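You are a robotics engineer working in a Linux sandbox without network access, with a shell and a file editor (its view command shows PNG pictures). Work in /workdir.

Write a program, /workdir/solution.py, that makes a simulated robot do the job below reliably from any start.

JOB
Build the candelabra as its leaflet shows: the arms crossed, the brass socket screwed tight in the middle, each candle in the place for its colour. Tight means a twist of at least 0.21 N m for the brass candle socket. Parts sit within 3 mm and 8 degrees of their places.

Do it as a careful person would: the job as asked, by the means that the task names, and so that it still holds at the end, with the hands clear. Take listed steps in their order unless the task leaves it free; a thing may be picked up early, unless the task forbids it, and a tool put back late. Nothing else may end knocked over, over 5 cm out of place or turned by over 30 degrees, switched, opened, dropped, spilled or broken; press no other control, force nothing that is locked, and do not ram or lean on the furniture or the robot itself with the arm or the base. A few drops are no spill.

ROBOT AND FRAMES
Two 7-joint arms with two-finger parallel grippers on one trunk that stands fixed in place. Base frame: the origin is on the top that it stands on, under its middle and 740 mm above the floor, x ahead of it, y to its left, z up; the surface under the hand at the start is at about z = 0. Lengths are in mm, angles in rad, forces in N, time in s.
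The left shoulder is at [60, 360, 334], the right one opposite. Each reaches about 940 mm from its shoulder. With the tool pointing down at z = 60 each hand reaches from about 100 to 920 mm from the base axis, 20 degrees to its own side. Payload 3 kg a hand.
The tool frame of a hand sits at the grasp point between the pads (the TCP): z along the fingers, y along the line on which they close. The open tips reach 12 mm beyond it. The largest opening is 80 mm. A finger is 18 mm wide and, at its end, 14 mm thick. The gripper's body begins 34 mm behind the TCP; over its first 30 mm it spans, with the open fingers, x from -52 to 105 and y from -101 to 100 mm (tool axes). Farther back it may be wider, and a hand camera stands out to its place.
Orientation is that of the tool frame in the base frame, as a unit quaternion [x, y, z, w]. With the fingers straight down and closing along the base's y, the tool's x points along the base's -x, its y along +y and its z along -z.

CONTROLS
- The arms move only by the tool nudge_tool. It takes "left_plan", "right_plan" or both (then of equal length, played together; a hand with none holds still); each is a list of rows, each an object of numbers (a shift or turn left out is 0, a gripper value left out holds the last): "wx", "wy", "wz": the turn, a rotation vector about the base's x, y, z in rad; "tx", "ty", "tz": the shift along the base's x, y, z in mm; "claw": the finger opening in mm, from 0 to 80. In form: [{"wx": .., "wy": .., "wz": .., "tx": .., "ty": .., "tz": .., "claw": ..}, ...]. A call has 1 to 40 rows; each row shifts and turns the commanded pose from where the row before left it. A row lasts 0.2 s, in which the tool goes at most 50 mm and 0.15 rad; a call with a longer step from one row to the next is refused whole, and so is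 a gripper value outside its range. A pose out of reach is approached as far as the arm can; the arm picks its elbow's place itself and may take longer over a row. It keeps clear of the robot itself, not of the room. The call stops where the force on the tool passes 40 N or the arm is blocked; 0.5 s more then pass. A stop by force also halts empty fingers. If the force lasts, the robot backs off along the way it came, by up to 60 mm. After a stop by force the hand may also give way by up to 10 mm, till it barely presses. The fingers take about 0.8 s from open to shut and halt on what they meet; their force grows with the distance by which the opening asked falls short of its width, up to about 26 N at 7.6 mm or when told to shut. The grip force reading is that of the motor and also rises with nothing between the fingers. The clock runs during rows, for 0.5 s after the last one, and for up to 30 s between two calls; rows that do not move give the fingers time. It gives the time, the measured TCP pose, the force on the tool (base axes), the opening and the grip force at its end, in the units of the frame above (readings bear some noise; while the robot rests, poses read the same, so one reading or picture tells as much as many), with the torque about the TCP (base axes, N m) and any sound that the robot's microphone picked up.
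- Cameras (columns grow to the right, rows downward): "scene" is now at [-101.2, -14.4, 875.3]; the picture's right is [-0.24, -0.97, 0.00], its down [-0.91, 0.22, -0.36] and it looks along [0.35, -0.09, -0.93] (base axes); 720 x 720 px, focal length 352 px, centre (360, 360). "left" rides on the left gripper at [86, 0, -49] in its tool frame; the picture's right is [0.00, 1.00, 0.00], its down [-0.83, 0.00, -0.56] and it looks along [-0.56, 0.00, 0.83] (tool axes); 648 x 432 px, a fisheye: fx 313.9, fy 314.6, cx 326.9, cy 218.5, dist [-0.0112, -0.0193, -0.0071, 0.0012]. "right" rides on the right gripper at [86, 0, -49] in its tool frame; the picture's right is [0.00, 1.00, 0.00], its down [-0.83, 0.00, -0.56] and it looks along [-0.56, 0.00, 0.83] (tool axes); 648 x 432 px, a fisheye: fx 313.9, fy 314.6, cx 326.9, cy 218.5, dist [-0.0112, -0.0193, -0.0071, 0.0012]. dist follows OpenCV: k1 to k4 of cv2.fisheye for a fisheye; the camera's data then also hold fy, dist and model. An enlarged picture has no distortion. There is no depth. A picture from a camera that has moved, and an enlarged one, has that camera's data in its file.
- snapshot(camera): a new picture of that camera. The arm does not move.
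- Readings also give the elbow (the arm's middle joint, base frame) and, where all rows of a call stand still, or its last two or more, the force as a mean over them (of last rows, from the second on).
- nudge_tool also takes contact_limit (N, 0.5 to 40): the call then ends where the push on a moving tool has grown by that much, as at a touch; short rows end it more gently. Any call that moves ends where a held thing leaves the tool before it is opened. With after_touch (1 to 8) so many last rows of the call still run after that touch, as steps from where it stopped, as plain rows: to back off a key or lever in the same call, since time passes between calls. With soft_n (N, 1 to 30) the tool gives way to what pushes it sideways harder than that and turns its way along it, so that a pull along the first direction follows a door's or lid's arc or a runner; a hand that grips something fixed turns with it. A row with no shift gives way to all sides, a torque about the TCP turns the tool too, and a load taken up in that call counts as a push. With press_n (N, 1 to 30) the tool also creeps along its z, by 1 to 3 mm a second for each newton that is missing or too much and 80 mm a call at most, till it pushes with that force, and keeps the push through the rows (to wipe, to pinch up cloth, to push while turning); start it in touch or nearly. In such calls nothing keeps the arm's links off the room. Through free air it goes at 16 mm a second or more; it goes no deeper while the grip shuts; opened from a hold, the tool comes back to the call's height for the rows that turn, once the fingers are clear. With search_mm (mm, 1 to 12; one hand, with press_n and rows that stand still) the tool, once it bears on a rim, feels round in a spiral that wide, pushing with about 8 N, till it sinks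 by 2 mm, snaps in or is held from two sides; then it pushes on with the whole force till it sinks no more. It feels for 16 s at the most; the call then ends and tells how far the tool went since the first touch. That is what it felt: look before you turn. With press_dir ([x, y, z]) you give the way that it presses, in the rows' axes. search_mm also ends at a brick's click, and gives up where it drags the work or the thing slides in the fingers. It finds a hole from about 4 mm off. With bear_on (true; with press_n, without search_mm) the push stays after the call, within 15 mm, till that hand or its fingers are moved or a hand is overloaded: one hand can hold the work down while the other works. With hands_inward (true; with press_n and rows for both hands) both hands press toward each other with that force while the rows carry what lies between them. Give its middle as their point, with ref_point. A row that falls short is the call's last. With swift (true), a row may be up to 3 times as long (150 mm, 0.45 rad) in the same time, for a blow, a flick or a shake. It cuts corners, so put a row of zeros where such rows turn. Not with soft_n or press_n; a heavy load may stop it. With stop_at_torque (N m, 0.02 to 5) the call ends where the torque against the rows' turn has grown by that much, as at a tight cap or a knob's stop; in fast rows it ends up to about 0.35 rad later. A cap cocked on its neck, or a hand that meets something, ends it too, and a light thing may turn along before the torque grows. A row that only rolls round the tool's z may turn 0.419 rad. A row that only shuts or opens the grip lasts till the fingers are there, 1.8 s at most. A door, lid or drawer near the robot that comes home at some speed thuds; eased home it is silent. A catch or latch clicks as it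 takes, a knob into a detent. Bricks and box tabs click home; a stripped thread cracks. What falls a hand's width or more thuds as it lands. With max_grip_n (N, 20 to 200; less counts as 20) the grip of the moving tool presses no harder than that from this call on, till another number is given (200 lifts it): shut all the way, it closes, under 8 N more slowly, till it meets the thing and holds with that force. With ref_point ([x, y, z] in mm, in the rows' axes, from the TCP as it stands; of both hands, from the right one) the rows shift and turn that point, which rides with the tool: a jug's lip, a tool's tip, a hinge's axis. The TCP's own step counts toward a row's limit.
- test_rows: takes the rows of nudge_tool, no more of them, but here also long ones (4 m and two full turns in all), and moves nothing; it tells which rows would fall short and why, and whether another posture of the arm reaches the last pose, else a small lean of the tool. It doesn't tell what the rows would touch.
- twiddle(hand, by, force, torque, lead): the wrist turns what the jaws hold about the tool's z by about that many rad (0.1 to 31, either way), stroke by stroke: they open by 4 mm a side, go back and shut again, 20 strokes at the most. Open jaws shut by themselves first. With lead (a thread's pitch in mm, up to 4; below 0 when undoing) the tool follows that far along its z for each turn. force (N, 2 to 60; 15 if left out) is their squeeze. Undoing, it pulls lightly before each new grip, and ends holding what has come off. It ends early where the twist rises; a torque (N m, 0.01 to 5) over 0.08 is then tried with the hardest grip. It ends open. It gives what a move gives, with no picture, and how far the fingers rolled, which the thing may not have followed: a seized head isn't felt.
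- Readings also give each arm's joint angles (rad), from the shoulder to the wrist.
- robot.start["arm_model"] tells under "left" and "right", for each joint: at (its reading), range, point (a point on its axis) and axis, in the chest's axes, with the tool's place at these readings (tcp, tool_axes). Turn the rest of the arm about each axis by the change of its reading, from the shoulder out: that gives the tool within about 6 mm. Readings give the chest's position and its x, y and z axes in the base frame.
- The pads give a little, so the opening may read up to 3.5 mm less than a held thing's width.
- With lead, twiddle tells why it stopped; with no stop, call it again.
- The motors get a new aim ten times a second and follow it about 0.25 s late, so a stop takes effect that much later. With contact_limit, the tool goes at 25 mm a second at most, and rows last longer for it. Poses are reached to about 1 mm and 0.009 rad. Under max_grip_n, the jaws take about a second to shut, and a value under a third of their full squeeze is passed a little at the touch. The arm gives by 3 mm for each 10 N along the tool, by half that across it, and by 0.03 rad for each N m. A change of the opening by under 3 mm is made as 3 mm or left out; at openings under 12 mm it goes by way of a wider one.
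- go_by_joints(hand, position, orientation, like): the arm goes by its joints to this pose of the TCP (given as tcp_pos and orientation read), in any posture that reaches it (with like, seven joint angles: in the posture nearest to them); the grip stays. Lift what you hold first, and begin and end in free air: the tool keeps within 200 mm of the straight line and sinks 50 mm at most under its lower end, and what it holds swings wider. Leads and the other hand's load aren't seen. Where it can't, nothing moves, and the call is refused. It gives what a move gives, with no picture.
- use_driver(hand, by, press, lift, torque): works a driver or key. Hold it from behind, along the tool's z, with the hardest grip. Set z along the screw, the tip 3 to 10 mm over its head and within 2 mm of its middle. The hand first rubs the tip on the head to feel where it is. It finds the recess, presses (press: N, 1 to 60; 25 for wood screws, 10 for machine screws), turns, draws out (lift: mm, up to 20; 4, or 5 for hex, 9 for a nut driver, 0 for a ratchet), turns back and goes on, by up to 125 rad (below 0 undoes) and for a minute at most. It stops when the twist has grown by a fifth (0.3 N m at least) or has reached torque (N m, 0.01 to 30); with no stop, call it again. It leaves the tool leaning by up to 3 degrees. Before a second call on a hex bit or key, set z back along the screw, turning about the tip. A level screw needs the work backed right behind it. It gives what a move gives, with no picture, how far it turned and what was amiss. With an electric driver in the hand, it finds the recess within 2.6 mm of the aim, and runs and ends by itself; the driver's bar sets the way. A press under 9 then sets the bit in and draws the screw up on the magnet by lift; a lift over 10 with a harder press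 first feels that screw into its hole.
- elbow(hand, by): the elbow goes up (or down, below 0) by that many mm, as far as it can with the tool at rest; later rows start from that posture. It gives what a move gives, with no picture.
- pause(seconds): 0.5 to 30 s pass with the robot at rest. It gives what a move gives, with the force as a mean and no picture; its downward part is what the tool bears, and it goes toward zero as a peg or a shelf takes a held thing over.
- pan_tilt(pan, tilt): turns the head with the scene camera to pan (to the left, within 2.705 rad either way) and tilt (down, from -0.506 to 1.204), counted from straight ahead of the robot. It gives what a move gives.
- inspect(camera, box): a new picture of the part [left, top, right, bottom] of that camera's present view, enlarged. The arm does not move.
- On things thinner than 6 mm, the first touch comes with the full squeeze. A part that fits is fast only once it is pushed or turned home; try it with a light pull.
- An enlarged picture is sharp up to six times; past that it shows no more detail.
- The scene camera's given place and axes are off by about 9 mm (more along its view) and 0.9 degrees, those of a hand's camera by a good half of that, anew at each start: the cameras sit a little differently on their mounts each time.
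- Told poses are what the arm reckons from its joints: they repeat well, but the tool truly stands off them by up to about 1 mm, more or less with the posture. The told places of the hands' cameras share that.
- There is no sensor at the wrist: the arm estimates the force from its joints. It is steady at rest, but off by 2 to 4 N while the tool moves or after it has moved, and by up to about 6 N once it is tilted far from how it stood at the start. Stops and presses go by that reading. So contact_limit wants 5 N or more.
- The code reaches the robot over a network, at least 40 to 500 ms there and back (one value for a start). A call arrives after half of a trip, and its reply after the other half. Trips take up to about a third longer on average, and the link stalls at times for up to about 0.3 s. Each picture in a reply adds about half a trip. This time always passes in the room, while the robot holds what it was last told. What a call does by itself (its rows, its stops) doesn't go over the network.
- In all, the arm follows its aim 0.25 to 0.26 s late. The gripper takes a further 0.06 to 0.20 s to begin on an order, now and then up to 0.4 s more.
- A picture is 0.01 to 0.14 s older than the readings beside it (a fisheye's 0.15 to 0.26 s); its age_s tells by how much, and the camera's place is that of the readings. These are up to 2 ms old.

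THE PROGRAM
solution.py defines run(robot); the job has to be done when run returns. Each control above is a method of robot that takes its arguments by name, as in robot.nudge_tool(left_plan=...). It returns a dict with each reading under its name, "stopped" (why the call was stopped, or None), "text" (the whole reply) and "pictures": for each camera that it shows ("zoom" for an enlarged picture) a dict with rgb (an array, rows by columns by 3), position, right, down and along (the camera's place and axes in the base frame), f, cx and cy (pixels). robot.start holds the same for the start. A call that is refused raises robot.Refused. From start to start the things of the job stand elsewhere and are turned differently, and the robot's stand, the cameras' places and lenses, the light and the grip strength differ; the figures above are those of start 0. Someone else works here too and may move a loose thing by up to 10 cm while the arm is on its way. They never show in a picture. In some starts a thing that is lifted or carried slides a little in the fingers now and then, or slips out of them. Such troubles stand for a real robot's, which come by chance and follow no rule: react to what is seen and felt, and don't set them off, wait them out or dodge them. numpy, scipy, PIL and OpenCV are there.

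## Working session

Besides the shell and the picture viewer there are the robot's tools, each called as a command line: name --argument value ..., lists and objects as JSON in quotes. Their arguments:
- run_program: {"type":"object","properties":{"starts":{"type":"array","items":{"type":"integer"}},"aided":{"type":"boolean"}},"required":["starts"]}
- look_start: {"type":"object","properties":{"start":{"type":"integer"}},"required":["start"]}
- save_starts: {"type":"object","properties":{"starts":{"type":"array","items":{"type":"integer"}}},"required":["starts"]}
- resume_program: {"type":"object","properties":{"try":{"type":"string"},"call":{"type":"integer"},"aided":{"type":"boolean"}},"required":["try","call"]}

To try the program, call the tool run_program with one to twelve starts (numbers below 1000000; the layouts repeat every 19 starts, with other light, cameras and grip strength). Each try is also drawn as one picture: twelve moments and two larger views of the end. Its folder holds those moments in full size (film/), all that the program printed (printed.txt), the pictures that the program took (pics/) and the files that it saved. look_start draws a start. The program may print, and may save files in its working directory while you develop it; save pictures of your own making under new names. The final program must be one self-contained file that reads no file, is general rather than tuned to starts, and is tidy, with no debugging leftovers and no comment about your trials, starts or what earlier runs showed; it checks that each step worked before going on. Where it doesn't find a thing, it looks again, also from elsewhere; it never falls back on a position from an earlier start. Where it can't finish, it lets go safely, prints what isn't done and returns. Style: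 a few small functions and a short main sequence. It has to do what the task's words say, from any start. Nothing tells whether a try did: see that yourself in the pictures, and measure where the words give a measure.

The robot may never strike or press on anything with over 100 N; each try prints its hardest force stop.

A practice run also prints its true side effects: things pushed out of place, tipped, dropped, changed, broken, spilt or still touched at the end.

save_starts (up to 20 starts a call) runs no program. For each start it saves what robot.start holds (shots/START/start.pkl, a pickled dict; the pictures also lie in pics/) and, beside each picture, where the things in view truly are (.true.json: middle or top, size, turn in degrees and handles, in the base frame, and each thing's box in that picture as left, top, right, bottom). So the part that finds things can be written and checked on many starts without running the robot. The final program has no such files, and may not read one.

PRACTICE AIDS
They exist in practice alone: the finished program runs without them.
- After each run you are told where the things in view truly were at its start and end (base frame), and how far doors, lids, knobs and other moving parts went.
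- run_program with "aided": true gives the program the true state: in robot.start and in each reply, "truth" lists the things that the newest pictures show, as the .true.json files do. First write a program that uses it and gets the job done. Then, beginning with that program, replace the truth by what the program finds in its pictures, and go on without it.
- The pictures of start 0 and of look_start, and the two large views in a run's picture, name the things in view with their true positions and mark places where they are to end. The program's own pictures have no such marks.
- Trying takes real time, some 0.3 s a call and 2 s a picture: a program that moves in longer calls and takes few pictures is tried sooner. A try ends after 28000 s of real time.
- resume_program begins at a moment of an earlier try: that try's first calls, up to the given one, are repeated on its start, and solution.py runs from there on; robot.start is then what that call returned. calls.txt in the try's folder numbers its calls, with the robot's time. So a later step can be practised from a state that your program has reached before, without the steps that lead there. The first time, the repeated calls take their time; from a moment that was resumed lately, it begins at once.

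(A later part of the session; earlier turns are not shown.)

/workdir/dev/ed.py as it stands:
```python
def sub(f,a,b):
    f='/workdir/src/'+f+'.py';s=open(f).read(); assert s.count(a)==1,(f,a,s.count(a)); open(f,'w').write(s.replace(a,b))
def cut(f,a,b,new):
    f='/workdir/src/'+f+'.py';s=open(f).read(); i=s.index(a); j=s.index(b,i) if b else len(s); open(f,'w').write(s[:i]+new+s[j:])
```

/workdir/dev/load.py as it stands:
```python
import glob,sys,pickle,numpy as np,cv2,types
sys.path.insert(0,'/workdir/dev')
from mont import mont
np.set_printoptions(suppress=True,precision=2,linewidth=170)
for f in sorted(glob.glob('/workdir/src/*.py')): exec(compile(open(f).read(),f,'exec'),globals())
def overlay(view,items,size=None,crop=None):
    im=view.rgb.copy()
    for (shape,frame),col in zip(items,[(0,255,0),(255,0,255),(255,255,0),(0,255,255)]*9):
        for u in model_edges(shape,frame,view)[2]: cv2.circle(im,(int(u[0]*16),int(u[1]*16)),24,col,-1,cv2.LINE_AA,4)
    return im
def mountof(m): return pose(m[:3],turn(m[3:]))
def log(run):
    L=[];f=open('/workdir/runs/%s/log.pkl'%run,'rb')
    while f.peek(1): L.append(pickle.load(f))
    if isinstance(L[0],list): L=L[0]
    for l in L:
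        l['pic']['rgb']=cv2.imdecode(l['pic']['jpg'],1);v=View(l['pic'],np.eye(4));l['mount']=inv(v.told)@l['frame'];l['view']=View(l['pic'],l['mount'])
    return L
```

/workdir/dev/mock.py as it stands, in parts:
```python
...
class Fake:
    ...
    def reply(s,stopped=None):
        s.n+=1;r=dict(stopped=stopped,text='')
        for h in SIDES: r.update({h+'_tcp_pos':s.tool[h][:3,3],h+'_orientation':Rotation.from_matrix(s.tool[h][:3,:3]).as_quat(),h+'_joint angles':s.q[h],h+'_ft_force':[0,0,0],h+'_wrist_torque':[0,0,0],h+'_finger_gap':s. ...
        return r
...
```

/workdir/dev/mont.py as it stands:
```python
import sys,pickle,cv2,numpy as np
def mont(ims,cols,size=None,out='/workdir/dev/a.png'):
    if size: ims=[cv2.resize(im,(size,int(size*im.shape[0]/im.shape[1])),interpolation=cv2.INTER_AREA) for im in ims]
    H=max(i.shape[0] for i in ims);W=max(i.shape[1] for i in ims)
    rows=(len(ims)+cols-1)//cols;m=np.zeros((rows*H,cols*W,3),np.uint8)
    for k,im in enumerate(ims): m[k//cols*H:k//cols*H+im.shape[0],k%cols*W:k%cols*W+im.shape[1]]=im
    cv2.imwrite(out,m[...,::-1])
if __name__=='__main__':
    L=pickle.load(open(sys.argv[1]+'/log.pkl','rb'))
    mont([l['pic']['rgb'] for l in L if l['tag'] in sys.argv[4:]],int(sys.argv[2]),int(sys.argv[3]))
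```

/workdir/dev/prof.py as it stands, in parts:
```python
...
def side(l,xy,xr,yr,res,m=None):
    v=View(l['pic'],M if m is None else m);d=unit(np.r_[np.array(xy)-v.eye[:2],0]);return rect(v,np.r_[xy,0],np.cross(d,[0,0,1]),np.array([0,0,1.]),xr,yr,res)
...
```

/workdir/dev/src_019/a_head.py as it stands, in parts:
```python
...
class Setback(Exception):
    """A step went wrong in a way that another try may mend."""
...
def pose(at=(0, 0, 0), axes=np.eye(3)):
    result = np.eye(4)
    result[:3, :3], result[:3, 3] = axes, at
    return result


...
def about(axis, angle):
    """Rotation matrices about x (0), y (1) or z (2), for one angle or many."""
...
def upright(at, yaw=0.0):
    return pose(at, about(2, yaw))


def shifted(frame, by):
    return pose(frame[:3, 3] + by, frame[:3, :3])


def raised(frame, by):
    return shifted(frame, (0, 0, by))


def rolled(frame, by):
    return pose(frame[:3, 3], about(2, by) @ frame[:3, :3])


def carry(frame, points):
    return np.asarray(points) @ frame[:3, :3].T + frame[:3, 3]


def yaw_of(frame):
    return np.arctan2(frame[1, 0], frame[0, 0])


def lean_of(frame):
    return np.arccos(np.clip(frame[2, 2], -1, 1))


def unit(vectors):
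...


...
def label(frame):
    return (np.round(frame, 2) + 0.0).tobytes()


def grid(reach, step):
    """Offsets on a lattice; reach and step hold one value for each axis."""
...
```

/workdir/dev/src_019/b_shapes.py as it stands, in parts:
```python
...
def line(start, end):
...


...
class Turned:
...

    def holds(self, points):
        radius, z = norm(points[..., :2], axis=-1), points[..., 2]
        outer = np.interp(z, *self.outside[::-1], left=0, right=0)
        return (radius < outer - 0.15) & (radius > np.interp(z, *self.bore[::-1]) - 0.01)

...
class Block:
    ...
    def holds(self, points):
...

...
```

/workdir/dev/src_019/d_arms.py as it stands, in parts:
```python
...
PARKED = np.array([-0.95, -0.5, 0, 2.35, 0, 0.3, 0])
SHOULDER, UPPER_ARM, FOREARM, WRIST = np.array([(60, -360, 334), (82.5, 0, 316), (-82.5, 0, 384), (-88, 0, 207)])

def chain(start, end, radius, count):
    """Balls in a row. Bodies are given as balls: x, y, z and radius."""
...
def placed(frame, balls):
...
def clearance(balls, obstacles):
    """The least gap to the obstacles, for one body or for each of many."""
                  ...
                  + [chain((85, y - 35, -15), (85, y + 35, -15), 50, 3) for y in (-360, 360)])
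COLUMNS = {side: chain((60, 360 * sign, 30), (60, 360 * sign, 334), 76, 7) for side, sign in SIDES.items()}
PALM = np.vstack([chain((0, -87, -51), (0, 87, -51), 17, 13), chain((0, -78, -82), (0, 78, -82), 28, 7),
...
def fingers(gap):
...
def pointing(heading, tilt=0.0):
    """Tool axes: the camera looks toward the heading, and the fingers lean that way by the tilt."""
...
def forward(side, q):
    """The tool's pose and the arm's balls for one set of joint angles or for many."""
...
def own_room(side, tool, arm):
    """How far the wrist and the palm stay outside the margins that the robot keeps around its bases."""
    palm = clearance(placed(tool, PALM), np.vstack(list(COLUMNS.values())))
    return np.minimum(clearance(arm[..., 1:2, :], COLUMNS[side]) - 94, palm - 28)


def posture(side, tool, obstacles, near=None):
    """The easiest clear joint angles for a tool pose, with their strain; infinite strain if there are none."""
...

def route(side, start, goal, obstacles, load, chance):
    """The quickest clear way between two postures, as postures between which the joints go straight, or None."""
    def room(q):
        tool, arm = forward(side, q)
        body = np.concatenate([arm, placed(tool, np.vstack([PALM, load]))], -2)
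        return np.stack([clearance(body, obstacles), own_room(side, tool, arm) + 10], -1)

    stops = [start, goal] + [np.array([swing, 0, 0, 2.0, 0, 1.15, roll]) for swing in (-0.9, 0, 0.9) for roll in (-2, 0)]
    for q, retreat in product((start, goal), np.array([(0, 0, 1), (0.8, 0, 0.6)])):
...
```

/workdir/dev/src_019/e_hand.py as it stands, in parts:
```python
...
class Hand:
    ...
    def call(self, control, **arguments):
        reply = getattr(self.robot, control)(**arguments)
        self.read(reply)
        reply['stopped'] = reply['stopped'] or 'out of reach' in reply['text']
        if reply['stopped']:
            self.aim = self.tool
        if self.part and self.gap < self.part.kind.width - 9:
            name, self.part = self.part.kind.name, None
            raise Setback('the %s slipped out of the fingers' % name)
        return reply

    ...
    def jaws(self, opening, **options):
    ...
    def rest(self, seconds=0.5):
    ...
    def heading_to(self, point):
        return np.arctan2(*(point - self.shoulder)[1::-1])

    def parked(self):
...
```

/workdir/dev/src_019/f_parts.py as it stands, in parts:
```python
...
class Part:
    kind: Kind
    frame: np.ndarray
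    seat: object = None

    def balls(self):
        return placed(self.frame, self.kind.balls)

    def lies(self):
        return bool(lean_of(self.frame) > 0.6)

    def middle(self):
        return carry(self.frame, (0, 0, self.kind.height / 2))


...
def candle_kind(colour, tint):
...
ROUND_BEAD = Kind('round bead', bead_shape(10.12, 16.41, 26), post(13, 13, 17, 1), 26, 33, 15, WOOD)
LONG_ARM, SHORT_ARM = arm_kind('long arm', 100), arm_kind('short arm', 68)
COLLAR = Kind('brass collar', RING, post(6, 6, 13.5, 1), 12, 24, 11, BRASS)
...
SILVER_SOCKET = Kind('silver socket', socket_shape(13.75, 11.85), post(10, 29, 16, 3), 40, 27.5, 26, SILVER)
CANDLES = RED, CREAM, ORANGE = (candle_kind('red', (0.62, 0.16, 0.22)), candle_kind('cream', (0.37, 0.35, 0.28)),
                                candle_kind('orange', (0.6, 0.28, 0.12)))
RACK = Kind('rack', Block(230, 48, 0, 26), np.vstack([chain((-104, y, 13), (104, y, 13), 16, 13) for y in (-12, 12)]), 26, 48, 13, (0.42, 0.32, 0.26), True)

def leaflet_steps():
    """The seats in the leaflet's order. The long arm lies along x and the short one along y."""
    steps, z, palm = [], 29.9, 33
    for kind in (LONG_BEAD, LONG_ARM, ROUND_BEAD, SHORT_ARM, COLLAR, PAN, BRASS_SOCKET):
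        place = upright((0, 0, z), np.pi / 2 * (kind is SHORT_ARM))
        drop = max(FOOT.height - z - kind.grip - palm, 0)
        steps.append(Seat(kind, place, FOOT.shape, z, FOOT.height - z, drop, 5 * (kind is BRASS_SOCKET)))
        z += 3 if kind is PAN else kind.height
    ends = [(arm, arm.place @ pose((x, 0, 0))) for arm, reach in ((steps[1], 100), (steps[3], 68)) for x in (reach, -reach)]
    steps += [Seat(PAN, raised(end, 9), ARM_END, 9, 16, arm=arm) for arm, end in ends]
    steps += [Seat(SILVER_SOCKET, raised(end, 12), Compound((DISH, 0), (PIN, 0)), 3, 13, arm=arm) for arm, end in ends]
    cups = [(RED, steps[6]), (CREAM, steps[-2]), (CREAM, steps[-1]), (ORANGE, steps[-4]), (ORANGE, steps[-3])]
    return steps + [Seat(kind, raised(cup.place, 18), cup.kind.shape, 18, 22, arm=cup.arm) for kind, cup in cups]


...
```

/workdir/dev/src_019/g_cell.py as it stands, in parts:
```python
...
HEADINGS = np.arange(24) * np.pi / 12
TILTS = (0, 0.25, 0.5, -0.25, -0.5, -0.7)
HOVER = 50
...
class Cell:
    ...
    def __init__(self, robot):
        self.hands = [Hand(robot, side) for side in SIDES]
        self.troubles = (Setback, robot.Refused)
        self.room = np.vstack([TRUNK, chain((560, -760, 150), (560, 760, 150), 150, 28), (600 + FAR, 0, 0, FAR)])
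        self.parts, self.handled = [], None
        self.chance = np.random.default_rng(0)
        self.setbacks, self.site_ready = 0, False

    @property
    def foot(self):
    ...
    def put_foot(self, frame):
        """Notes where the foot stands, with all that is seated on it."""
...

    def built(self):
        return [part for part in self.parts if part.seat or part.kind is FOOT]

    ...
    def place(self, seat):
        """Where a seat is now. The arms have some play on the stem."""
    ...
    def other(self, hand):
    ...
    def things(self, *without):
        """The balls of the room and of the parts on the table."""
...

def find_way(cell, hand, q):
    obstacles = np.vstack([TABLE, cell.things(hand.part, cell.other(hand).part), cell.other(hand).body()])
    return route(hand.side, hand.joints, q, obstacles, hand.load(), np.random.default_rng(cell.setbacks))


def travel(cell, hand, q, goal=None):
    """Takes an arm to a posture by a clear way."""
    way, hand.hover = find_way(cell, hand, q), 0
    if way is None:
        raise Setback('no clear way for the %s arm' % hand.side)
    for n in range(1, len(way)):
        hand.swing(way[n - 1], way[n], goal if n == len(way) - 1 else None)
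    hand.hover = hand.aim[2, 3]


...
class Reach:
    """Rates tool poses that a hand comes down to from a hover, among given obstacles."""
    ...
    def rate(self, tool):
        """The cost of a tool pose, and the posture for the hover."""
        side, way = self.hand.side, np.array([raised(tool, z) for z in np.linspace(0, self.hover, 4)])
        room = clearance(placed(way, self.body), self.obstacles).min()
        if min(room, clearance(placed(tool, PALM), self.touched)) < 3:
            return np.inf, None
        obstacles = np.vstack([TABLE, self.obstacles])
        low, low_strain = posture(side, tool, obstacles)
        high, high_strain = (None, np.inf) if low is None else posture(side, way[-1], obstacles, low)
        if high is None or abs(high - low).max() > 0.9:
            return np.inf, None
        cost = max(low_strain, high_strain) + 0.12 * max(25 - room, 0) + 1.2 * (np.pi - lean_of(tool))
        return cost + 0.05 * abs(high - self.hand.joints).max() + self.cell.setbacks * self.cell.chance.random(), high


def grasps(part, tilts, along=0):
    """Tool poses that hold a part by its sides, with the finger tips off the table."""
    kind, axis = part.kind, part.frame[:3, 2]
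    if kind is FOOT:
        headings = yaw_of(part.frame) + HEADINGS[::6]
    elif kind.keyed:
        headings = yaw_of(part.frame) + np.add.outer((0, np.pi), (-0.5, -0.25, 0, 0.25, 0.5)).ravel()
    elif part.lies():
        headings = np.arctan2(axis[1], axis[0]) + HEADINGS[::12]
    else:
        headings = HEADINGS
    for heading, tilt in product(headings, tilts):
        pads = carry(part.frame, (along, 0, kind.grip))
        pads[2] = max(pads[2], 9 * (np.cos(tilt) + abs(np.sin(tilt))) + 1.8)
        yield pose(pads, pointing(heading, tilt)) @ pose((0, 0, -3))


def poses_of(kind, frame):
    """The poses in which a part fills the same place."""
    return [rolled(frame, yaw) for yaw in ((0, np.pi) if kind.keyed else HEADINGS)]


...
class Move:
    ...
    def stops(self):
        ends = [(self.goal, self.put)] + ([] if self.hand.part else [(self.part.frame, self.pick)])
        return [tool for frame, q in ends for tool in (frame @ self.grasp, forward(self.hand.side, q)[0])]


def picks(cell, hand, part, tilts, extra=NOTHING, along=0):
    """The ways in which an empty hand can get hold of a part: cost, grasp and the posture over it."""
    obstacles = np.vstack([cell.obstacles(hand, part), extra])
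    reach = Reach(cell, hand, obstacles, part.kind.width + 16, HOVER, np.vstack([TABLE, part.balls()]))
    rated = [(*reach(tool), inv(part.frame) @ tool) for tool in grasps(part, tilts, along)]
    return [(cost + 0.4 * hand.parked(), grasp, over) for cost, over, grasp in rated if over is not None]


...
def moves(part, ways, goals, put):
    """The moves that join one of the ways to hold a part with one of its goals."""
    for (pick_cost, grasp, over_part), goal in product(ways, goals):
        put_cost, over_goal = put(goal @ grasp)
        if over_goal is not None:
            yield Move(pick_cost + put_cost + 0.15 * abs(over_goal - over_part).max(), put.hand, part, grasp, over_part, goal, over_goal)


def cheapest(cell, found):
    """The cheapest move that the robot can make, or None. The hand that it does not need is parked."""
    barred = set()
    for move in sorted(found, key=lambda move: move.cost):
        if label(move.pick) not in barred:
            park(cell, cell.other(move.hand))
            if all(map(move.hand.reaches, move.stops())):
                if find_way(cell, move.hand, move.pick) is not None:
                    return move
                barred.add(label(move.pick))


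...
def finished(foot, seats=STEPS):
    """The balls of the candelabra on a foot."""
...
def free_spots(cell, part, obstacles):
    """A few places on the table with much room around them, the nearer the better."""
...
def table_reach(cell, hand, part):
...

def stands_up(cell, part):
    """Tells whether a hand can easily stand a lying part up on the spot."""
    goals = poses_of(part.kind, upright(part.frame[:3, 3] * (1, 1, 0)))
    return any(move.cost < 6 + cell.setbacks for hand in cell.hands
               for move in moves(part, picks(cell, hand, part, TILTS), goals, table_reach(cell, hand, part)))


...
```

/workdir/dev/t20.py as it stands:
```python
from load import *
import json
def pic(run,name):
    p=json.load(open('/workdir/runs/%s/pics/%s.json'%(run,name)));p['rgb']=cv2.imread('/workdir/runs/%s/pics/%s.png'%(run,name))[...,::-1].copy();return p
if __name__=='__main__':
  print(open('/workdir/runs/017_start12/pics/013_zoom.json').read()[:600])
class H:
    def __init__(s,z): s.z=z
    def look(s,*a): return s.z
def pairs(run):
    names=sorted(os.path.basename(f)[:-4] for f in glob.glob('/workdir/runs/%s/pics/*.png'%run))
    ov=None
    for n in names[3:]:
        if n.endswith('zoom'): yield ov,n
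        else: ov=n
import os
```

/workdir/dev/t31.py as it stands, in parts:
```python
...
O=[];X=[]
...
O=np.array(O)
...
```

View /workdir/dev/a.png

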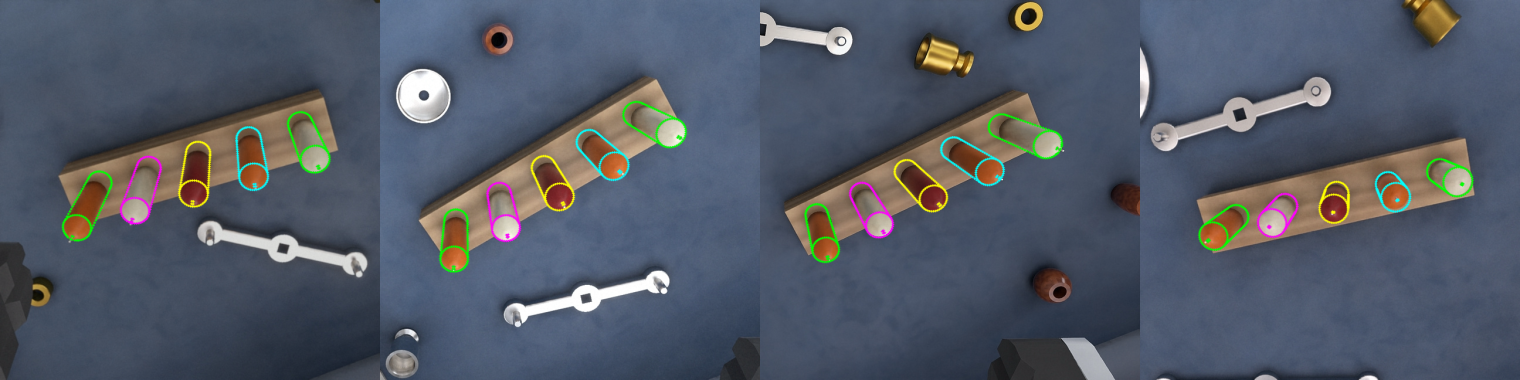

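```bash
cd /workdir/dev; cat > t33.py <<'E'
from t31 import *
D=O[(O[:,0]==0)&(O[:,4]<205)]
T=np.array([pose((60+(r-1)*np.cos(phi),-360+(r-1)*np.sin(phi),15),pointing(phi+h,t)) for _,phi,h,t,r in D])
def gaps(P,c): 
    B=placed(T,P);return (norm(B[...,:2]-c,axis=-1)-B[...,3])
def res(x,P=PALM): return gaps(P,x[:2]).min(1)-x[2]
s=least_squares(res,[60,-360,100],loss='soft_l1');print(s.x,np.percentile(s.fun,[0,5,25,50,75,95,100]))
def table(f):
  for base,ts in((0,(-.5,-.7,-.9,-1.,-1.1)),(np.pi,(0,.25,.4,.5,.6))):
    for t in ts: print(t,[round(float(np.median(f[np.isclose(D[:,2],base+off)&np.isclose(D[:,3],t)]))) for off in(-1,-.5,0,.5,1)],[round(float(np.median(f[np.isclose(D[:,1],np.radians(p))&np.isclose(D[:,3],t)]))) for p in(-100,-70,-35,0,35,70,100)])
table(s.fun);print(np.bincount(gaps(PALM,s.x[:2]).argmin(1)))
def P2(x): return np.vstack([chain((0,-x[3],-x[4]),(0,x[3],-x[4]),17,13),[(x[5],0,-x[6],18)],chain((-x[7],-7,-x[8]),(-x[7],7,-x[8]),10,2)])
s=least_squares(lambda x:np.r_[res(x,P2(x)),x[3]-85],[64,-355,100,87,51,94,65,42,56],loss='soft_l1');print(s.x,np.percentile(s.fun,[0,5,25,50,75,95,100]));table(s.fun[:-1])
E
python t33.py; cd ..; dev/w 019_start36 386 408 170
```

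```text
[  61.74 -353.7   100.37] [-15.26 -10.34  -5.37  -0.02   2.93  25.28  38.31]
-0.5 [3, -8, -13, -6, 2] [-5, -7, -6, -6, -6, -6, -8]
-0.7 [3, -7, -12, -8, 2] [0, -8, -7, -6, -5, -7, -9]
-0.9 [4, -6, -9, -5, 2] [1, -7, -5, -3, -5, -6, 2]
-1.0 [4, -5, -9, -4, 2] [2, -5, -4, -2, -3, -6, 6]
-1.1 [5, -4, -7, -4, 2] [2, -5, -4, -2, -2, -5, 9]
0 [-4, -1, -9, -1, -1] [-4, -3, -1, -1, -1, -3, -4]
0.25 [1, 0, -3, 1, 2] [1, -1, 0, 2, 1, -1, 0]
0.4 [2, 1, -1, 2, 2] [1, 0, 3, 3, 1, 0, 17]
0.5 [2, 3, 0, 1, 2] [2, 0, 1, 3, 2, 0, 19]
0.6 [3, 1, 0, 2, 3] [2, 0, 2, 3, 2, 0, 16]
[ 63   0   0   0   0   0   0   0   0   0   0   0  57   7   0   0   0   0   0  11 102   0   0   2  57  39   7]
[  63.24 -353.67  107.78   77.28   54.09   76.55   68.36   33.88   51.66] [-7.72 -2.71 -1.18  0.02  1.26 25.16 39.48]
-0.5 [0, 0, -1, 1, 0] [0, 0, 1, 1, 0, 0, -2]
-0.7 [1, 0, -1, 0, -1] [-1, -1, -1, 1, 1, 0, 0]
-0.9 [0, 1, -1, 0, -1] [0, -1, 0, 0, 0, 0, 5]
-1.0 [1, 0, -2, 1, -1] [-1, 0, 0, 2, 0, 0, 8]
-1.1 [1, 1, -2, 0, -1] [1, 0, 0, 1, 1, -1, 10]
0 [-1, 0, -3, 1, 2] [-1, 0, 0, 2, 0, -1, -2]
0.25 [-2, 0, -1, 1, -1] [0, 0, -1, 1, -1, 0, -2]
0.4 [-1, 1, 0, 1, -1] [0, -1, 0, 2, 0, -1, 18]
0.5 [-1, 2, -1, 0, 0] [-1, -1, 0, 1, -1, -1, 19]
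0.6 [0, 0, -2, 0, 0] [0, -1, 0, 1, 0, -1, 16]
386 fit sighted LONG_BEAD [250.22 100.34 28.09] yaw -2.561 lean 0.007 moved [-0.7 0.66 -1.81] seen 0.62
386 FILL 1 long arm
390 TAKE left long arm cost 5.5 at [68.09 122.54] -> [250.93 99.67 90.]
391 l claw=44.0 -> [251.3 99.7 188.6] F [1.2 0.2 -1.7] gap 44.1 0.0 
392 go_by l [247.87 -43.55 242.35] -> [247.8 -44.6 241.8] F [2.5 -0.1 1.5] gap 44.1 0.2 q [1.2 -0.28 -0.13 2.78 -0.74 0.22 0.49] 
393 go_by l [156.09 122.54 130.0] -> [156.2 121.8 130.3] F [-0.4 0.0 -0.6] gap 44.1 0.0 q [2.51 0.32 -1.52 2.68 -2.49 -0.54 0.93] 
394 go_by l [68.09 122.54 64.0] -> [68.0 122.2 63.7] F [0.4 0.2 -0.1] gap 44.1 0.0 q [2.19 0.28 -0.89 2.77 -2.29 -0.29 1.] 
396 fit locate LONG_ARM [64.62 121.79 -0.43] yaw 0.011 moved [-3.47 -0.75 -0.43] seen 0.65
397 l by=[-3.47 -0.75 -28.43] -> [65.3 122.1 35.3] F [0.5 0.2 -0.4] gap 44.1 0.0 
398 l cl=10 by=[0. 0. -22.] -> [64.8 121.0 13.7] F [1.1 0.2 -0.5] gap 44.1 0.0 
399 l claw=0.0 -> [64.7 121.0 13.8] F [1.4 0.4 -0.4] gap 26.9 42.4 
400 l by=[0. 0. 45.] -> [64.3 121.8 58.7] F [0.8 0.1 -1.9] gap 26.9 42.0 
400 PRINT Setback: no clear way for the left arm
400 RECOVER 
401 PRINT Setback: no clear way for the left arm
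401 RECOVER 
402 PRINT Setback: no clear way for the left arm
402 RECOVER 
403 PRINT Setback: no clear way for the left arm
403 RECOVER 
403 PRINT Setback: no clear way for the left arm
403 RECOVER 
403 PRINT Setback: no clear way for the left arm
403 RECOVER 
403 PRINT Setback: no clear way for the left arm
403 RECOVER 
403 PRINT Setback: no clear way for the left arm
403 PRINT Not done (gave up after eight tries): long arm round bead short arm brass collar drip pan brass socket drip pan drip pan drip pan drip pan silver socket silver 
403 WITHDRAW 
403 SET_ASIDE long arm [64.62 121.79 -0.43] yaw 0.011
405 TAKE left long arm cost 2.8 at [64.62 121.79] -> [490. 300. 0.]
406 go_by l [52.55 84.17 158.53] -> [52.7 84.1 158.4] F [-0.5 -1.9 -2.9] gap 26.9 41.8 q [1.73 -0.12 -0.55 2.79 -2.47 -0.38 1.12] 
407 go_by l [93.32 51.42 141.66] -> [93.3 51.7 141.7] F [0.0 1.1 -1.0] gap 26.9 42.2 q [-0.29 -0.08 1.4 2.72 -2.25 -0.38 0.27] 
408 go_by l [332.69 10.04 336.81] -> [332.4 10.2 336.8] F [2.1 -3.9 -1.1] gap 26.9 42.0 q [0.74 -0.53 0.19 2.76 -1.6 0.39 -0.41] 
```

```bash
cd /workdir; dev/s 019_start21 | sed -n 1,30p | tail -22; grep "blob" runs/019_start21/log.txt | tail -8 | cut -c1-130; ls runs/019_start21/film | tail -3; ls runs/019_start21/pics | tail -40 | tr '\n' ' '
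```

```text
140 TAKE left brass collar 6 at [183 442] -> [570 400 0]
166 TAKE right drip pan 2 at [372 -368] -> [410 -300 0]
185 TAKE left brass socket 4 at [301 380] -> [370 -220 15]
212 TAKE right brass socket 7 at [370 -220] -> [370 -220 0]
232 TAKE right silver socket 3 at [544 61] -> [390 -380 0]
250 TAKE right long bead 0 at [321 259] -> [362 15 80]
269 FILL 1 long arm
273 TAKE right long arm 0 at [220 166] -> [361 14 90]
293 FILL 2 round bead
299 TAKE left round bead 0 at [470 467] -> [361 14 86]
318 FILL 3 short arm
322 TAKE left short arm 0 at [574 237] -> [362 15 98]
330 !! the short arm slipped out of the fingers
338 FILL 3 short arm
434 !! the short arm is not in its place
442 FILL 3 short arm
527 !! the short arm is not in its place
535 FILL 3 short arm
632 !! the short arm is not in its place
640 FILL 3 short arm
724 !! the short arm is not in its place
732 FILL 3 short arm
 952 1637.1|    blob [ -0.38 -29.67] [0.33 0.33 0.34] None
 952 1637.1|    blob [38.76 -3.05] [0.33 0.33 0.34] None
 958 1648.2|    blob [541.22 181.39] [0.33 0.33 0.34] None
 965 1660.7|    blob [537.37 178.06] [0.33 0.33 0.34] None
 978 1686.3|    blob [  4.82 -28.3 ] [0.33 0.33 0.34] None
 985 1699.8|    blob [540.34 176.26] [0.33 0.33 0.34] None
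 992 1712.4|    blob [ 4.35 29.14] [0.33 0.33 0.34] None
 992 1712.4|    blob [-6.51 12.79] [0.32 0.33 0.35] None
09_1212s.png
10_1494s.png
11_1755s.png
942_zoom.json 942_zoom.png 945_left.json 945_left.png 948_left.json 948_left.png 949_zoom.json 949_zoom.png 955_right.json 955_right.png 958_right.json 958_right.png 961_right.json 961_right.png 962_zoom.json 962_zoom.png 968_left.json 968_left.png 969_zoom.json 969_zoom.png 972_left.json 972_left.png 975_left.json 975_left.png 976_zoom.json 976_zoom.png 977_zoom.json 977_zoom.png 982_zoom.json 982_zoom.png 986_zoom.json 986_zoom.png 990_zoom.json 990_zoom.png 994_zoom.json 994_zoom.png 997_left.json 997_left.png 998_zoom.json 998_zoom.png 
```

```bash
cd /workdir/dev; dev=1; ./w 019_start21 322 331 150; python - <<'E'
from t20 import *
ims=[pic('019_start21',n)['rgb'] for n in('955_right','958_right')]
mont(ims,2,648)
E
```

```text
322 TAKE left short arm cost 0.4 at [574.53 237.58] -> [362.35 15.7 98.9]
323 go_by l [574.53 237.58 64.0] -> [574.4 237.4 64.3] F [1.5 -0.9 1.4] gap 45.2 0.0 q [0.22 0.43 0.01 2.29 -0. 0.42 1.12] 
325 fit locate SHORT_ARM [574.33 236.72 0.04] yaw 1.384 moved [-0.2 -0.86 0.04] seen 0.52
326 l by=[-0.2 -0.86 -27.96] -> [574.1 237.1 36.1] F [0.3 -0.2 0.6] gap 45.2 0.1 
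327 l cl=10 by=[0. 0. -22.] -> [573.9 237.1 14.1] F [0.6 0.1 0.8] gap 45.2 0.1 
328 l claw=0.0 -> [573.9 237.2 14.2] F [0.4 0.5 1.2] gap 26.9 26.7 
329 l by=[0. 0. 45.] -> [573.8 237.1 59.1] F [1.0 0.2 -0.8] gap 26.9 27.1 
330 go_by l [362.35 15.7 223.0] -> [481.5 73.3 165.6] F [-12.7 -20.4 15.0] gap 0.0 21.5 q [0.46 0.14 0.13 2.4 -0.02 0.55 0.9] STOPPED stopped: the hel
330 PRINT Setback: the short arm slipped out of the fingers
330 RECOVER 
```

View /workdir/dev/a.png

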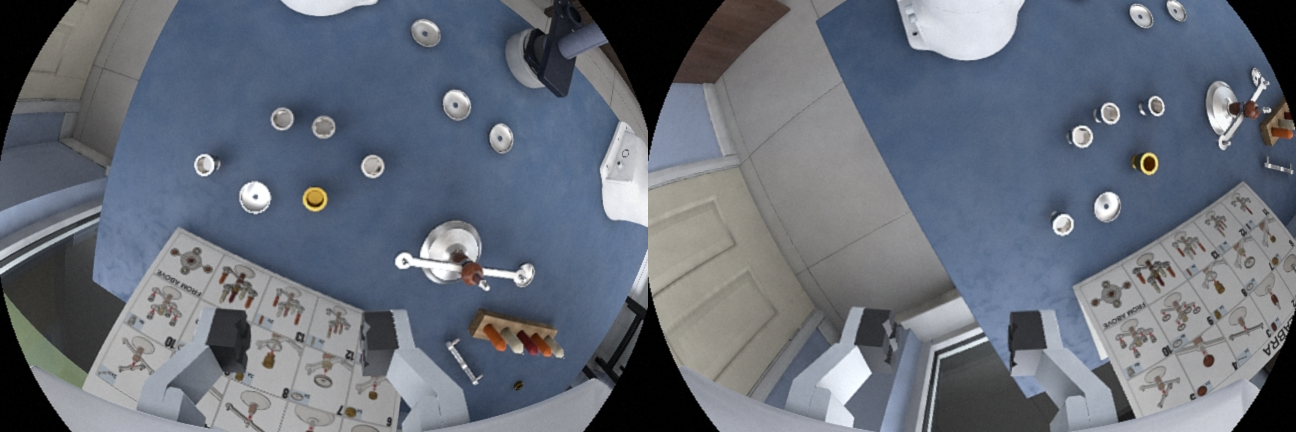

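```bash
cd /workdir/dev; python - <<'E'
from t20 import *
ims=[pic('019_start21',n)['rgb'] for n in('962_zoom','969_zoom','990_zoom')]
mont(ims,3,420)
E
cd ..; for r in runs/01[2-9]*; do grep -h "slipped\|does not sit" $r/log.txt 2>/dev/null | grep PRINT | sed "s|^|${r#runs/} |; s/PRINT Setback: the//; s/ out of the fingers//; s/  */ /g"; done; for r in runs/01[2-9]*; do echo -n "$(grep -c 'TAKE' $r/log.txt 2>/dev/null) "; done
```

```text
013_start0 141 191.7| long arm slipped
017_start1 269 322.6| short arm slipped
017_start1 574 759.0| silver socket slipped
017_start1 1214 1511.7| silver socket slipped
017_start4 255 342.7| short arm does not sit well in the fingers
017_start4 625 847.0| drip pan slipped
019_start21 122 191.8| brass collar slipped
019_start21 330 547.9| short arm slipped
019_start22 322 348.5| long bead slipped
0 0 0 0 0 0 0 0 0 0 0 0 0 0 28 0 8 9 5 11 8 6 0 2 22 10 7 6 3 16 13 11 2 
```

View /workdir/dev/a.png

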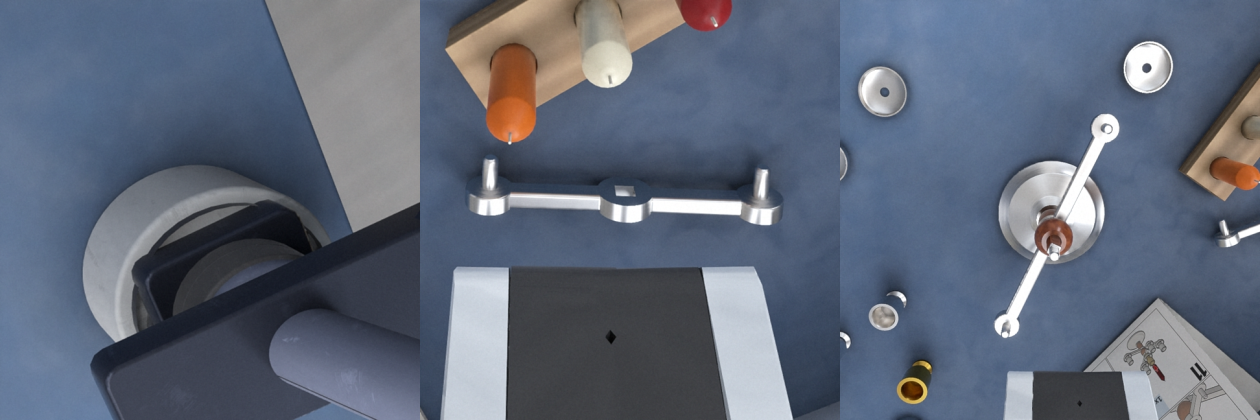

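```bash
cd /workdir; for x in "013_start0 141" "017_start1 269" "017_start1 574" "017_start1 1214" "017_start4 625" "019_start21 122" "019_start22 322"; do set -- $x; echo "== $x"; dev/w $1 $(($2-1)) $2 125 | grep -v "fit\|RECOVER" | cut -c1-125; dev/w $1 $2 $(($2+90)) | grep -m1 "TAKE\|SET_ASIDE" | cut -c1-110; done; grep -h "held" runs/019_start21/log.txt | head -1 | sed 's/.*STOPPED//'; grep -h "search_mm" runs/019_start19/log.txt | sed 's/ T \[[^]]*\]//; s/rows=2 by=.*->//' | cut -c1-330
```

```text
== 013_start0 141
140 l claw=0.0 -> [252.8 -0.4 14.0] F [1.3 -0.3 0.5] gap 27.0 25.9 
141 l by=[0. 0. 45.] -> [253.2 0.2 59.3] F [0.1 0.0 -0.3] gap 0.0 18.2 STOPPED row 4: the held thing left the tool; the comma
141 PRINT Setback: the long arm slipped out of the fingers
== 017_start1 269
268 go left {'position': [444.21 576.62 172.14]} REFUSED it found no way there; nothing moved
269 l by=[397.79 -133.2 25.59 0.14 -0.05 -0.58] -> [308.0 702.1 151.0] F [-1.0 0.5 2.6] gap 0.0 19.8 STOPPED row 9: the held 
269 PRINT Setback: the short arm slipped out of the fingers
290 TAKE left short arm cost 1.4 at [285.22 727.61] -> [361.96 159.18 98.9]
== 017_start1 574
573 l claw=0.0 -> [340.7 -98.7 29.1] F [-2.9 1.6 2.9] gap 26.9 29.2 
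574 l by=[0. 0. 45.] -> [340.4 -98.1 73.3] F [0.7 1.8 2.6] gap 0.0 22.4 STOPPED row 4: the held thing left the tool; the comm
574 PRINT Setback: the silver socket slipped out of the fingers
592 TAKE left silver socket cost 1.2 at [265.48 -254.15] -> [462.1 155.58 75.9]
== 017_start1 1214
1213 r claw=0.0 -> [231.5 1.0 29.2] F [-0.4 0.7 -0.5] gap 27.3 29.0 
1214 r by=[0. 0. 45.] -> [231.7 1.0 73.7] F [0.9 1.6 -0.1] gap 0.0 22.8 STOPPED row 4: the held thing left the tool; the comm
1214 PRINT Setback: the silver socket slipped out of the fingers
1214 PRINT Not done (gave up after six tries): silver socket silver socket red candle cream candle cream candle orange candle
1214 WITHDRAW 
== 017_start4 625
625 r by=[0.62 -1.7 -46.68] -> [557.1 -177.5 131.2] F [-0.5 -1.1 -1.1] gap 12.9 0.1 STOPPED row 5: the held thing left the to
625 PRINT Setback: the drip pan slipped out of the fingers
== 019_start21 122
121 l claw=0.0 -> [178.5 451.6 15.5] F [0.7 -0.5 2.6] gap 22.7 27.5 
122 l by=[0. 0. 45.] -> [178.3 452.2 60.3] F [0.1 0.4 1.2] gap 0.0 21.1 STOPPED row 4: the held thing left the tool; the comm
122 PRINT Setback: the brass collar slipped out of the fingers
136 SET_ASIDE brass collar [183.76 442.33 0.]
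== 019_start22 322
321 l by=[0.14 -0.04 -21.54] -> [220.5 58.8 164.7] F [-1.3 0.9 0.5] gap 24.6 33.5 
322 l cl=14 by=[0. 0. -60.5] -> [220.5 59.5 133.5] F [0.0 1.5 1.1] gap 7.3 33.4 STOPPED row 15: the held thing left the tool;
322 PRINT Setback: the long bead slipped out of the fingers
 stopped in row 4 (left hand): the held thing left the tool; the commanded pose is now the measured one 
 822 1093.7| nudge l press_n=8 search_mm=3  [295.9, -233.2, 121.8] F [-0.2, -0.3, 0.1] gap 45.1 31.1  STOPPED stopped in row 2 (left hand): it sank and bears again, or is held from two sides; the commanded pose is now the measured one the left tool went since the first touch: [-1.7, 1.4, -16.0]
 976 1238.7| nudge r press_n=8 search_mm=3  [429.0, -222.7, 121.9] F [3.5, 1.3, -1.5] gap 43.9 31.5  STOPPED stopped in row 2 (right hand): it sank and bears again, or is held from two sides; the commanded pose is now the measured one the right tool went since the first touch: [-2.0, -2.6, -16.0]
1002 1285.2| nudge l press_n=8 search_mm=3  [342.7, -122.9, 105.3] F [-1.8, -1.5, 0.0] gap 26.0 31.2  STOPPED stopped in row 2 (left hand): it sank and bears again, or is held from two sides; the commanded pose is now the measured one the left tool went since the first touch: [-3.5, 5.2, -0.1]
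1145 1487.9| nudge l press_n=8 search_mm=3  [370.1, -320.9, 104.7] F [-1.2, -0.9, 1.1] gap 27.4 31.0  STOPPED stopped in row 2 (left hand): it sank and bears again, or is held from two sides; the commanded pose is now the measured one the left tool went since the first touch: [0.0, 1.9, -13.1]
1202 1573.1| nudge l press_n=8 search_mm=3  [288.4, -226.8, 139.2] F [-0.3, -2.4, 0.4] gap 26.9 31.2  STOPPED stopped in row 2 (left hand): it sank and bears again, or is held from two sides; the commanded pose is now the measured one the left tool went since the first touch: [-2.4, -1.1, -13.1]
1228 1617.8| nudge r press_n=8 search_mm=3  [432.0, -221.5, 138.8] F [-7.7, 2.2, 5.9] gap 26.7 30.7   the right tool went since the first touch: [8.7, -3.4, -0.7]
```

```bash
cd /workdir/dev; cat > e1.py <<'E'
from ed import *
# ---- arms
sub('d_arms',"chain((60, 360 * sign, 30), (60, 360 * sign, 334), 76, 7)","chain((62, 354 * sign, 30), (62, 354 * sign, 334), 76, 11)")
sub('d_arms',"palm - 28)","palm - 22)")
cut('d_arms','def route(',None,'''def retreats(side, q, direction, obstacles):
    """The postures on the way as the tool backs off along a line."""
    tool = forward(side, q)[0]
    for far in (50, 110, 180, 280):
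        q = posture(side, shifted(tool, far * unit(direction)), obstacles, q)[0]
        if q is None:
            return
        yield q


def shortest(stops, tolls, room):
    """The quickest way over the stops from the first to the second on which there is room, or None."""
    need = np.minimum(room(stops) - 3, 20)
    lengths = cdist(stops, stops, 'chebyshev') + tolls + tolls[:, None]
    while True:
        before, way = dijkstra(lengths, indices=0, return_predecessors=True)[1], [1]
        while way[0] > 0:
            way.insert(0, before[way[0]])
        if way[0] < 0:
            return None
        for a, b in zip(way, way[1:]):
            if (room(np.linspace(stops[a], stops[b], int(lengths[a, b] / 0.07))) < need[[a, b]].min(0)).any():
                lengths[a, b] = lengths[b, a] = 0
                break
        else:
            return stops[way]


def route(side, start, goal, obstacles, load):
    """A clear way between two postures, as postures between which the joints go straight, or None."""
    def room(q):
        tool, arm = forward(side, q)
        body = np.concatenate([arm, placed(tool, np.vstack([PALM, load]))], -2)
        return np.stack([clearance(body, obstacles), own_room(side, tool, arm) + 10], -1)

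    chance, usual = np.random.default_rng(0), [start, goal, *CROSSROADS[room(CROSSROADS).min(1) > 8]]
    for directions in np.array([[(0, 0, 4), (4, 0, 3)], [(3, 3, 3), (3, -3, 3)], [(0, 4, 3), (0, -4, 3)], [(2, 0, 4), (4, 0, 1)]]):
        usual += [q for end, direction in product((start, goal), directions)
                  for q in retreats(side, end, direction, obstacles) if room(q).min() > 8]
        detours = np.clip(chance.choice(usual, 60) + chance.normal(0, 0.4, (60, 7)), LOWEST + 0.2, HIGHEST - 0.2)
        stops = np.vstack([usual, detours[room(detours).min(1) > 25]])
        way = shortest(stops, np.where(np.arange(len(stops)) < len(usual), 0.3, 1.5), room)
        if way is not None:
            return way
''')
sub('d_arms',"SHOULDER, UPPER_ARM","CROSSROADS = np.array([(swing, 0, 0, 2.0, 0, 1.15, roll) for swing in (-0.9, 0, 0.9) for roll in (-2, 0)])\nSHOULDER, UPPER_ARM")
# ---- hand
cut('e_hand',"        if self.part and self.gap <","        return reply",'''        if self.part and (self.gap < 0.6 * self.part.kind.width or 'left the tool' in reply['text']):
            kind, self.part = self.part.kind, None
            self.jaws(kind.width + 12)
            raise Setback('the %s slipped out of the fingers' % kind.name)
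''')
# ---- parts
sub('f_parts',"""    seat: object = None

""","""    seat: object = None
    vetted: bool = False    # known to stay in easy reach

""")
sub('f_parts',"""    def middle(self):""","""    def on_side(self):
        return bool(0.6 < lean_of(self.frame) < 2.6)

    def middle(self):""")
sub('f_parts',"""(0.62, 0.16, 0.22)), candle_kind('cream', (0.37, 0.35, 0.28)),
                                candle_kind('orange', (0.6, 0.28, 0.12)))""","""(0.6, 0.2, 0.2)), candle_kind('cream', (0.36, 0.34, 0.3)),
                                candle_kind('orange', (0.58, 0.29, 0.13)))""")
sub('f_parts',"LONG_ARM, SHORT_ARM = arm","ARMS = LONG_ARM, SHORT_ARM = arm")
sub('f_parts',"""def leaflet_steps():""",'''def rests(kind):
    """The poses about the origin in which a kind of part can rest on the table."""
    rolls = [(0, 0)] + [(np.pi / 2, kind.width / 2)] * (kind not in (FOOT, RACK))
    rolls += [(np.pi, kind.height)] * (kind in (PAN, BRASS_SOCKET, SILVER_SOCKET)) + [(2.18, 16.6)] * (kind in ARMS)
    return [pose((0, np.sin(roll) * kind.height / 2, level), about(0, roll)) for roll, level in rolls]


def leaflet_steps():''')
# ---- cell
sub('g_cell',"TILTS = (0, 0.25, 0.5, -0.25, -0.5, -0.7)","TILTS = (0, 0.25, 0.5, 0.6, -0.25, -0.5, -0.7, -0.9, -1.05)")
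sub('g_cell',"""        self.chance = np.random.default_rng(0)
        self.setbacks, self.site_ready = 0, False
""","""        self.setbacks, self.site_ready = 0, False
        self.failed = []    # tool poses at which this step has gone wrong
""")
sub('g_cell',"""    def built(self):""",'''    def put_seat(self, seat, at):
        """Notes where a seat is found: its arm turns on the stem, and the foot moves by the rest."""
        if seat.arm:
            stem = pose(self.foot.frame[:3, 3])
            angle = bearing(at - stem[:3, 3]) - bearing(self.place(seat)[:3, 3] - stem[:3, 3])
            for part in self.parts:
                if part.seat and seat.arm in (part.seat, part.seat.arm):
                    part.frame = rolled(stem, angle) @ inv(stem) @ part.frame
        self.put_foot(shifted(self.foot.frame, at - self.place(seat)[:3, 3]))

    def built(self):''')
sub('a_head',"def lean_of(",'''def bearing(vector):
    return np.arctan2(vector[1], vector[0])


def lean_of(''')
sub('a_head',"    return np.arctan2(frame[1, 0], frame[0, 0])","    return bearing(frame[:, 0])")
sub('e_hand',"np.arctan2(*(point - self.shoulder)[1::-1])","bearing(point - self.shoulder)")
cut('g_cell',"def find_way(","def travel(",'''def find_way(cell, hand, q, after=None):
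    """A clear way to a posture: from where the arm is, or from the pick of a move with its part in the fingers."""
    part = after.part if after else hand.part
    load = np.vstack([fingers(part.kind.width), placed(inv(after.grasp), part.kind.balls)]) if after else hand.load()
    obstacles = np.vstack([TABLE, cell.things(part, cell.other(hand).part), cell.other(hand).body()])
    return route(hand.side, after.pick if after else hand.joints, q, obstacles, load)


''')
sub('g_cell',"""        room = clearance(placed(way, self.body), self.obstacles).min()
        if min(room,""","""        room = clearance(placed(way, self.body), self.obstacles).min()
        if min(room,""")
sub('g_cell',"""        return cost + 0.05 * abs(high - self.hand.joints).max() + self.cell.setbacks * self.cell.chance.random(), high
""","""        cost += 3 * sum(norm((tool - past)[:2, 3]) < 25 and norm((tool - past)[:3, :3]) < 0.6 for past in self.cell.failed)
        return cost + 0.05 * abs(high - self.hand.joints).max(), high
""")
cut('g_cell',"def grasps(","def poses_of(",'''def grasps(part, tilts, handle=None):
    """Tool poses that hold a part by its sides, or at a given point, with the finger tips off the table."""
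    kind = part.kind
    if kind is FOOT:
        headings = yaw_of(part.frame) + HEADINGS[::6]
    elif kind.keyed:
        headings = yaw_of(part.frame) + np.add.outer((0, np.pi), (-0.5, -0.25, 0, 0.25, 0.5)).ravel()
    elif part.on_side():
        headings = bearing(part.frame[:, 2]) + HEADINGS[::12]
    else:
        headings = HEADINGS
    x, y, z = carry(part.frame, (0, 0, kind.grip)) if handle is None else handle
    for heading, tilt in product(headings, tilts):
        yield pose((x, y, max(z, 9 * (np.cos(tilt) + abs(np.sin(tilt))) + 1.8)), pointing(heading, tilt)) @ pose((0, 0, -3))


''')
sub('g_cell',"ends = [(self.goal, self.put)] + ([] if self.hand.part else [(self.part.frame, self.pick)])","ends = ([] if self.hand.part else [(self.part.frame, self.pick)]) + [(self.goal, self.put)]")
cut('g_cell',"def picks(","def holds(",'''def picks(cell, hand, part, tilts, extra=NOTHING, handle=None):
    """The ways in which an empty hand can get hold of a part: cost, grasp and the posture over it."""
    obstacles, found = np.vstack([cell.obstacles(hand, part), extra]), []
    reach = Reach(cell, hand, obstacles, part.kind.width + 16, HOVER, np.vstack([TABLE, part.balls()]))
    for tool in grasps(part, tilts, handle):
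        cost, over = reach(tool)
        if over is not None:
            sight = chain((raised(tool, HOVER) @ hand.camera)[:3, 3], tool[:3, 3], 7, 12)[:9]
            found.append((cost + 3 * (clearance(sight, obstacles) < 0) + 0.4 * hand.parked(), inv(part.frame) @ tool, over))
    return found


''')
sub('g_cell',"""        put_cost, over_goal = put(goal @ grasp)
        if over_goal is not None:
""","""        tool = goal @ grasp
        put_cost, over_goal = put(tool) if abs(tool[2, 1]) < 0.2 and tool[2, 2] < 0 else (np.inf, None)
        if over_goal is not None:
""")
sub('g_cell',"""                if find_way(cell, move.hand, move.pick) is not None:
""","""                if find_way(cell, move.hand, move.pick) is not None and find_way(cell, move.hand, move.put, move) is not None:
""")
cut('g_cell',"def stands_up(",None,'''def landings(part):
    """Poses about the origin in which a part may be let go on its way to standing, the best first."""
    if part.on_side():
        return [pose((0, 0, z)) for z in (0, 7, 14)] + rests(part.kind)[1:2]
    return [pose((0, 0, z), about(0, 1.35)) for z in (36, 44)] if part.lies() else [pose()]


def stands_up(cell, part):
    """Tells whether a hand can easily stand a lying part up on the spot."""
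    goals = [rolled(shifted(landing, part.middle() * (1, 1, 0)), yaw) for landing in landings(part)[:-1] for yaw in HEADINGS]
    return any(move.cost + 0.3 * move.goal[2, 3] < 6 + cell.setbacks for hand in cell.hands
               for move in moves(part, picks(cell, hand, part, TILTS), goals, table_reach(cell, hand, part)))


def plan_setting_aside(cell, part, suits):
    """The best way to stand a part on a free spot, one that suits if there is any, or None.

    A lying part that cannot be stood up as it lies is laid down where it can be."""
    kind = part.kind
    ways = {hand: holds(cell, hand, part, TILTS) for hand in cell.hands}
    obstacles = np.vstack([cell.things(*cell.built()) if part is cell.foot else cell.things(part)]
                          + [finished(cell.foot.frame, STEPS[:4])] * (part is not cell.foot))
    spots = list(free_spots(cell, part, obstacles)) * any(ways.values())
    for choosy, landing, spot in product((True, False), landings(part), spots):
        goals = [rolled(shifted(landing, spot), yaw) for yaw in HEADINGS]
        goals = [goal for goal in goals if clearance(placed(goal, kind.balls), obstacles) > 8]
        found = [move for hand in cell.hands for move in moves(part, ways[hand], goals, table_reach(cell, hand, part))]
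        if part.on_side() and lean_of(landing) > 1:
            fit_goals = {label(goal) for goal in goals[::2] if found and stands_up(cell, Part(kind, goal))}
            found = [move for move in found if label(move.goal) in fit_goals]
        move = found and (not choosy or suits(upright(spot))) and cheapest(cell, found)
        if move:
            return move


def plan_sliding(cell, part, handles, goals):
    """The best way to move the fingers level from one of the handles, as far as to one of the goals, or None."""
    found = [move for hand, handle in product(cell.hands, handles)
             for move in moves(part, picks(cell, hand, part, TILTS, handle=handle), goals, table_reach(cell, hand, part))]
    return cheapest(cell, [move for move in found if abs(move.put - move.pick).max() < 0.7])


def plan_dragging(cell, part):
    """The best way to slide a part to where it can be taken, or None. An arm is held by one end, the rest by their near side."""
    slides = [by for by in grid((100, 100, 0), 50) if by.any() and all(
        clearance(placed(shifted(part.frame, share * by), part.kind.balls), cell.things(part)) > 2 for share in np.linspace(0.2, 1, 9))]
    goals = [shifted(part.frame, by) for by in slides]
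    goals = [goal for goal in goals if any(
        cost < 3 + cell.setbacks for hand in cell.hands for cost, _, _ in picks(cell, hand, Part(part.kind, goal), TILTS[::2]))]
    if part.kind in ARMS:
        return plan_sliding(cell, part, carry(part.frame, part.kind.balls[[0, -2], :3] * (1, 0, 0)), goals)
    outward = unit(min((part.middle() - hand.shoulder) * (1, 1, 0) for hand in cell.hands), key=norm))
    return plan_sliding(cell, part, [part.middle() + 0.2 * part.kind.width * outward], goals)
''')
sub('g_cell',"unit(min((part.middle() - hand.shoulder) * (1, 1, 0) for hand in cell.hands), key=norm))","unit(min(((part.middle() - hand.shoulder) * (1, 1, 0) for hand in cell.hands), key=norm))")
E
python e1.py; grep -n "balls\[\[0, -2\]" ../src/*; python - <<'E'
from load import *
print(LONG_ARM.balls[[0,-2]], SHORT_ARM.balls[[0,-2]])
E
```

```text
../src/g_cell.py:360:        return plan_sliding(cell, part, carry(part.frame, part.kind.balls[[0, -2], :3] * (1, 0, 0)), goals)
[[-100.    0.    4.    7.]
 [ 100.    0.   19.    6.]] [[-68.   0.   4.   7.]
 [ 68.   0.  19.   6.]]
```

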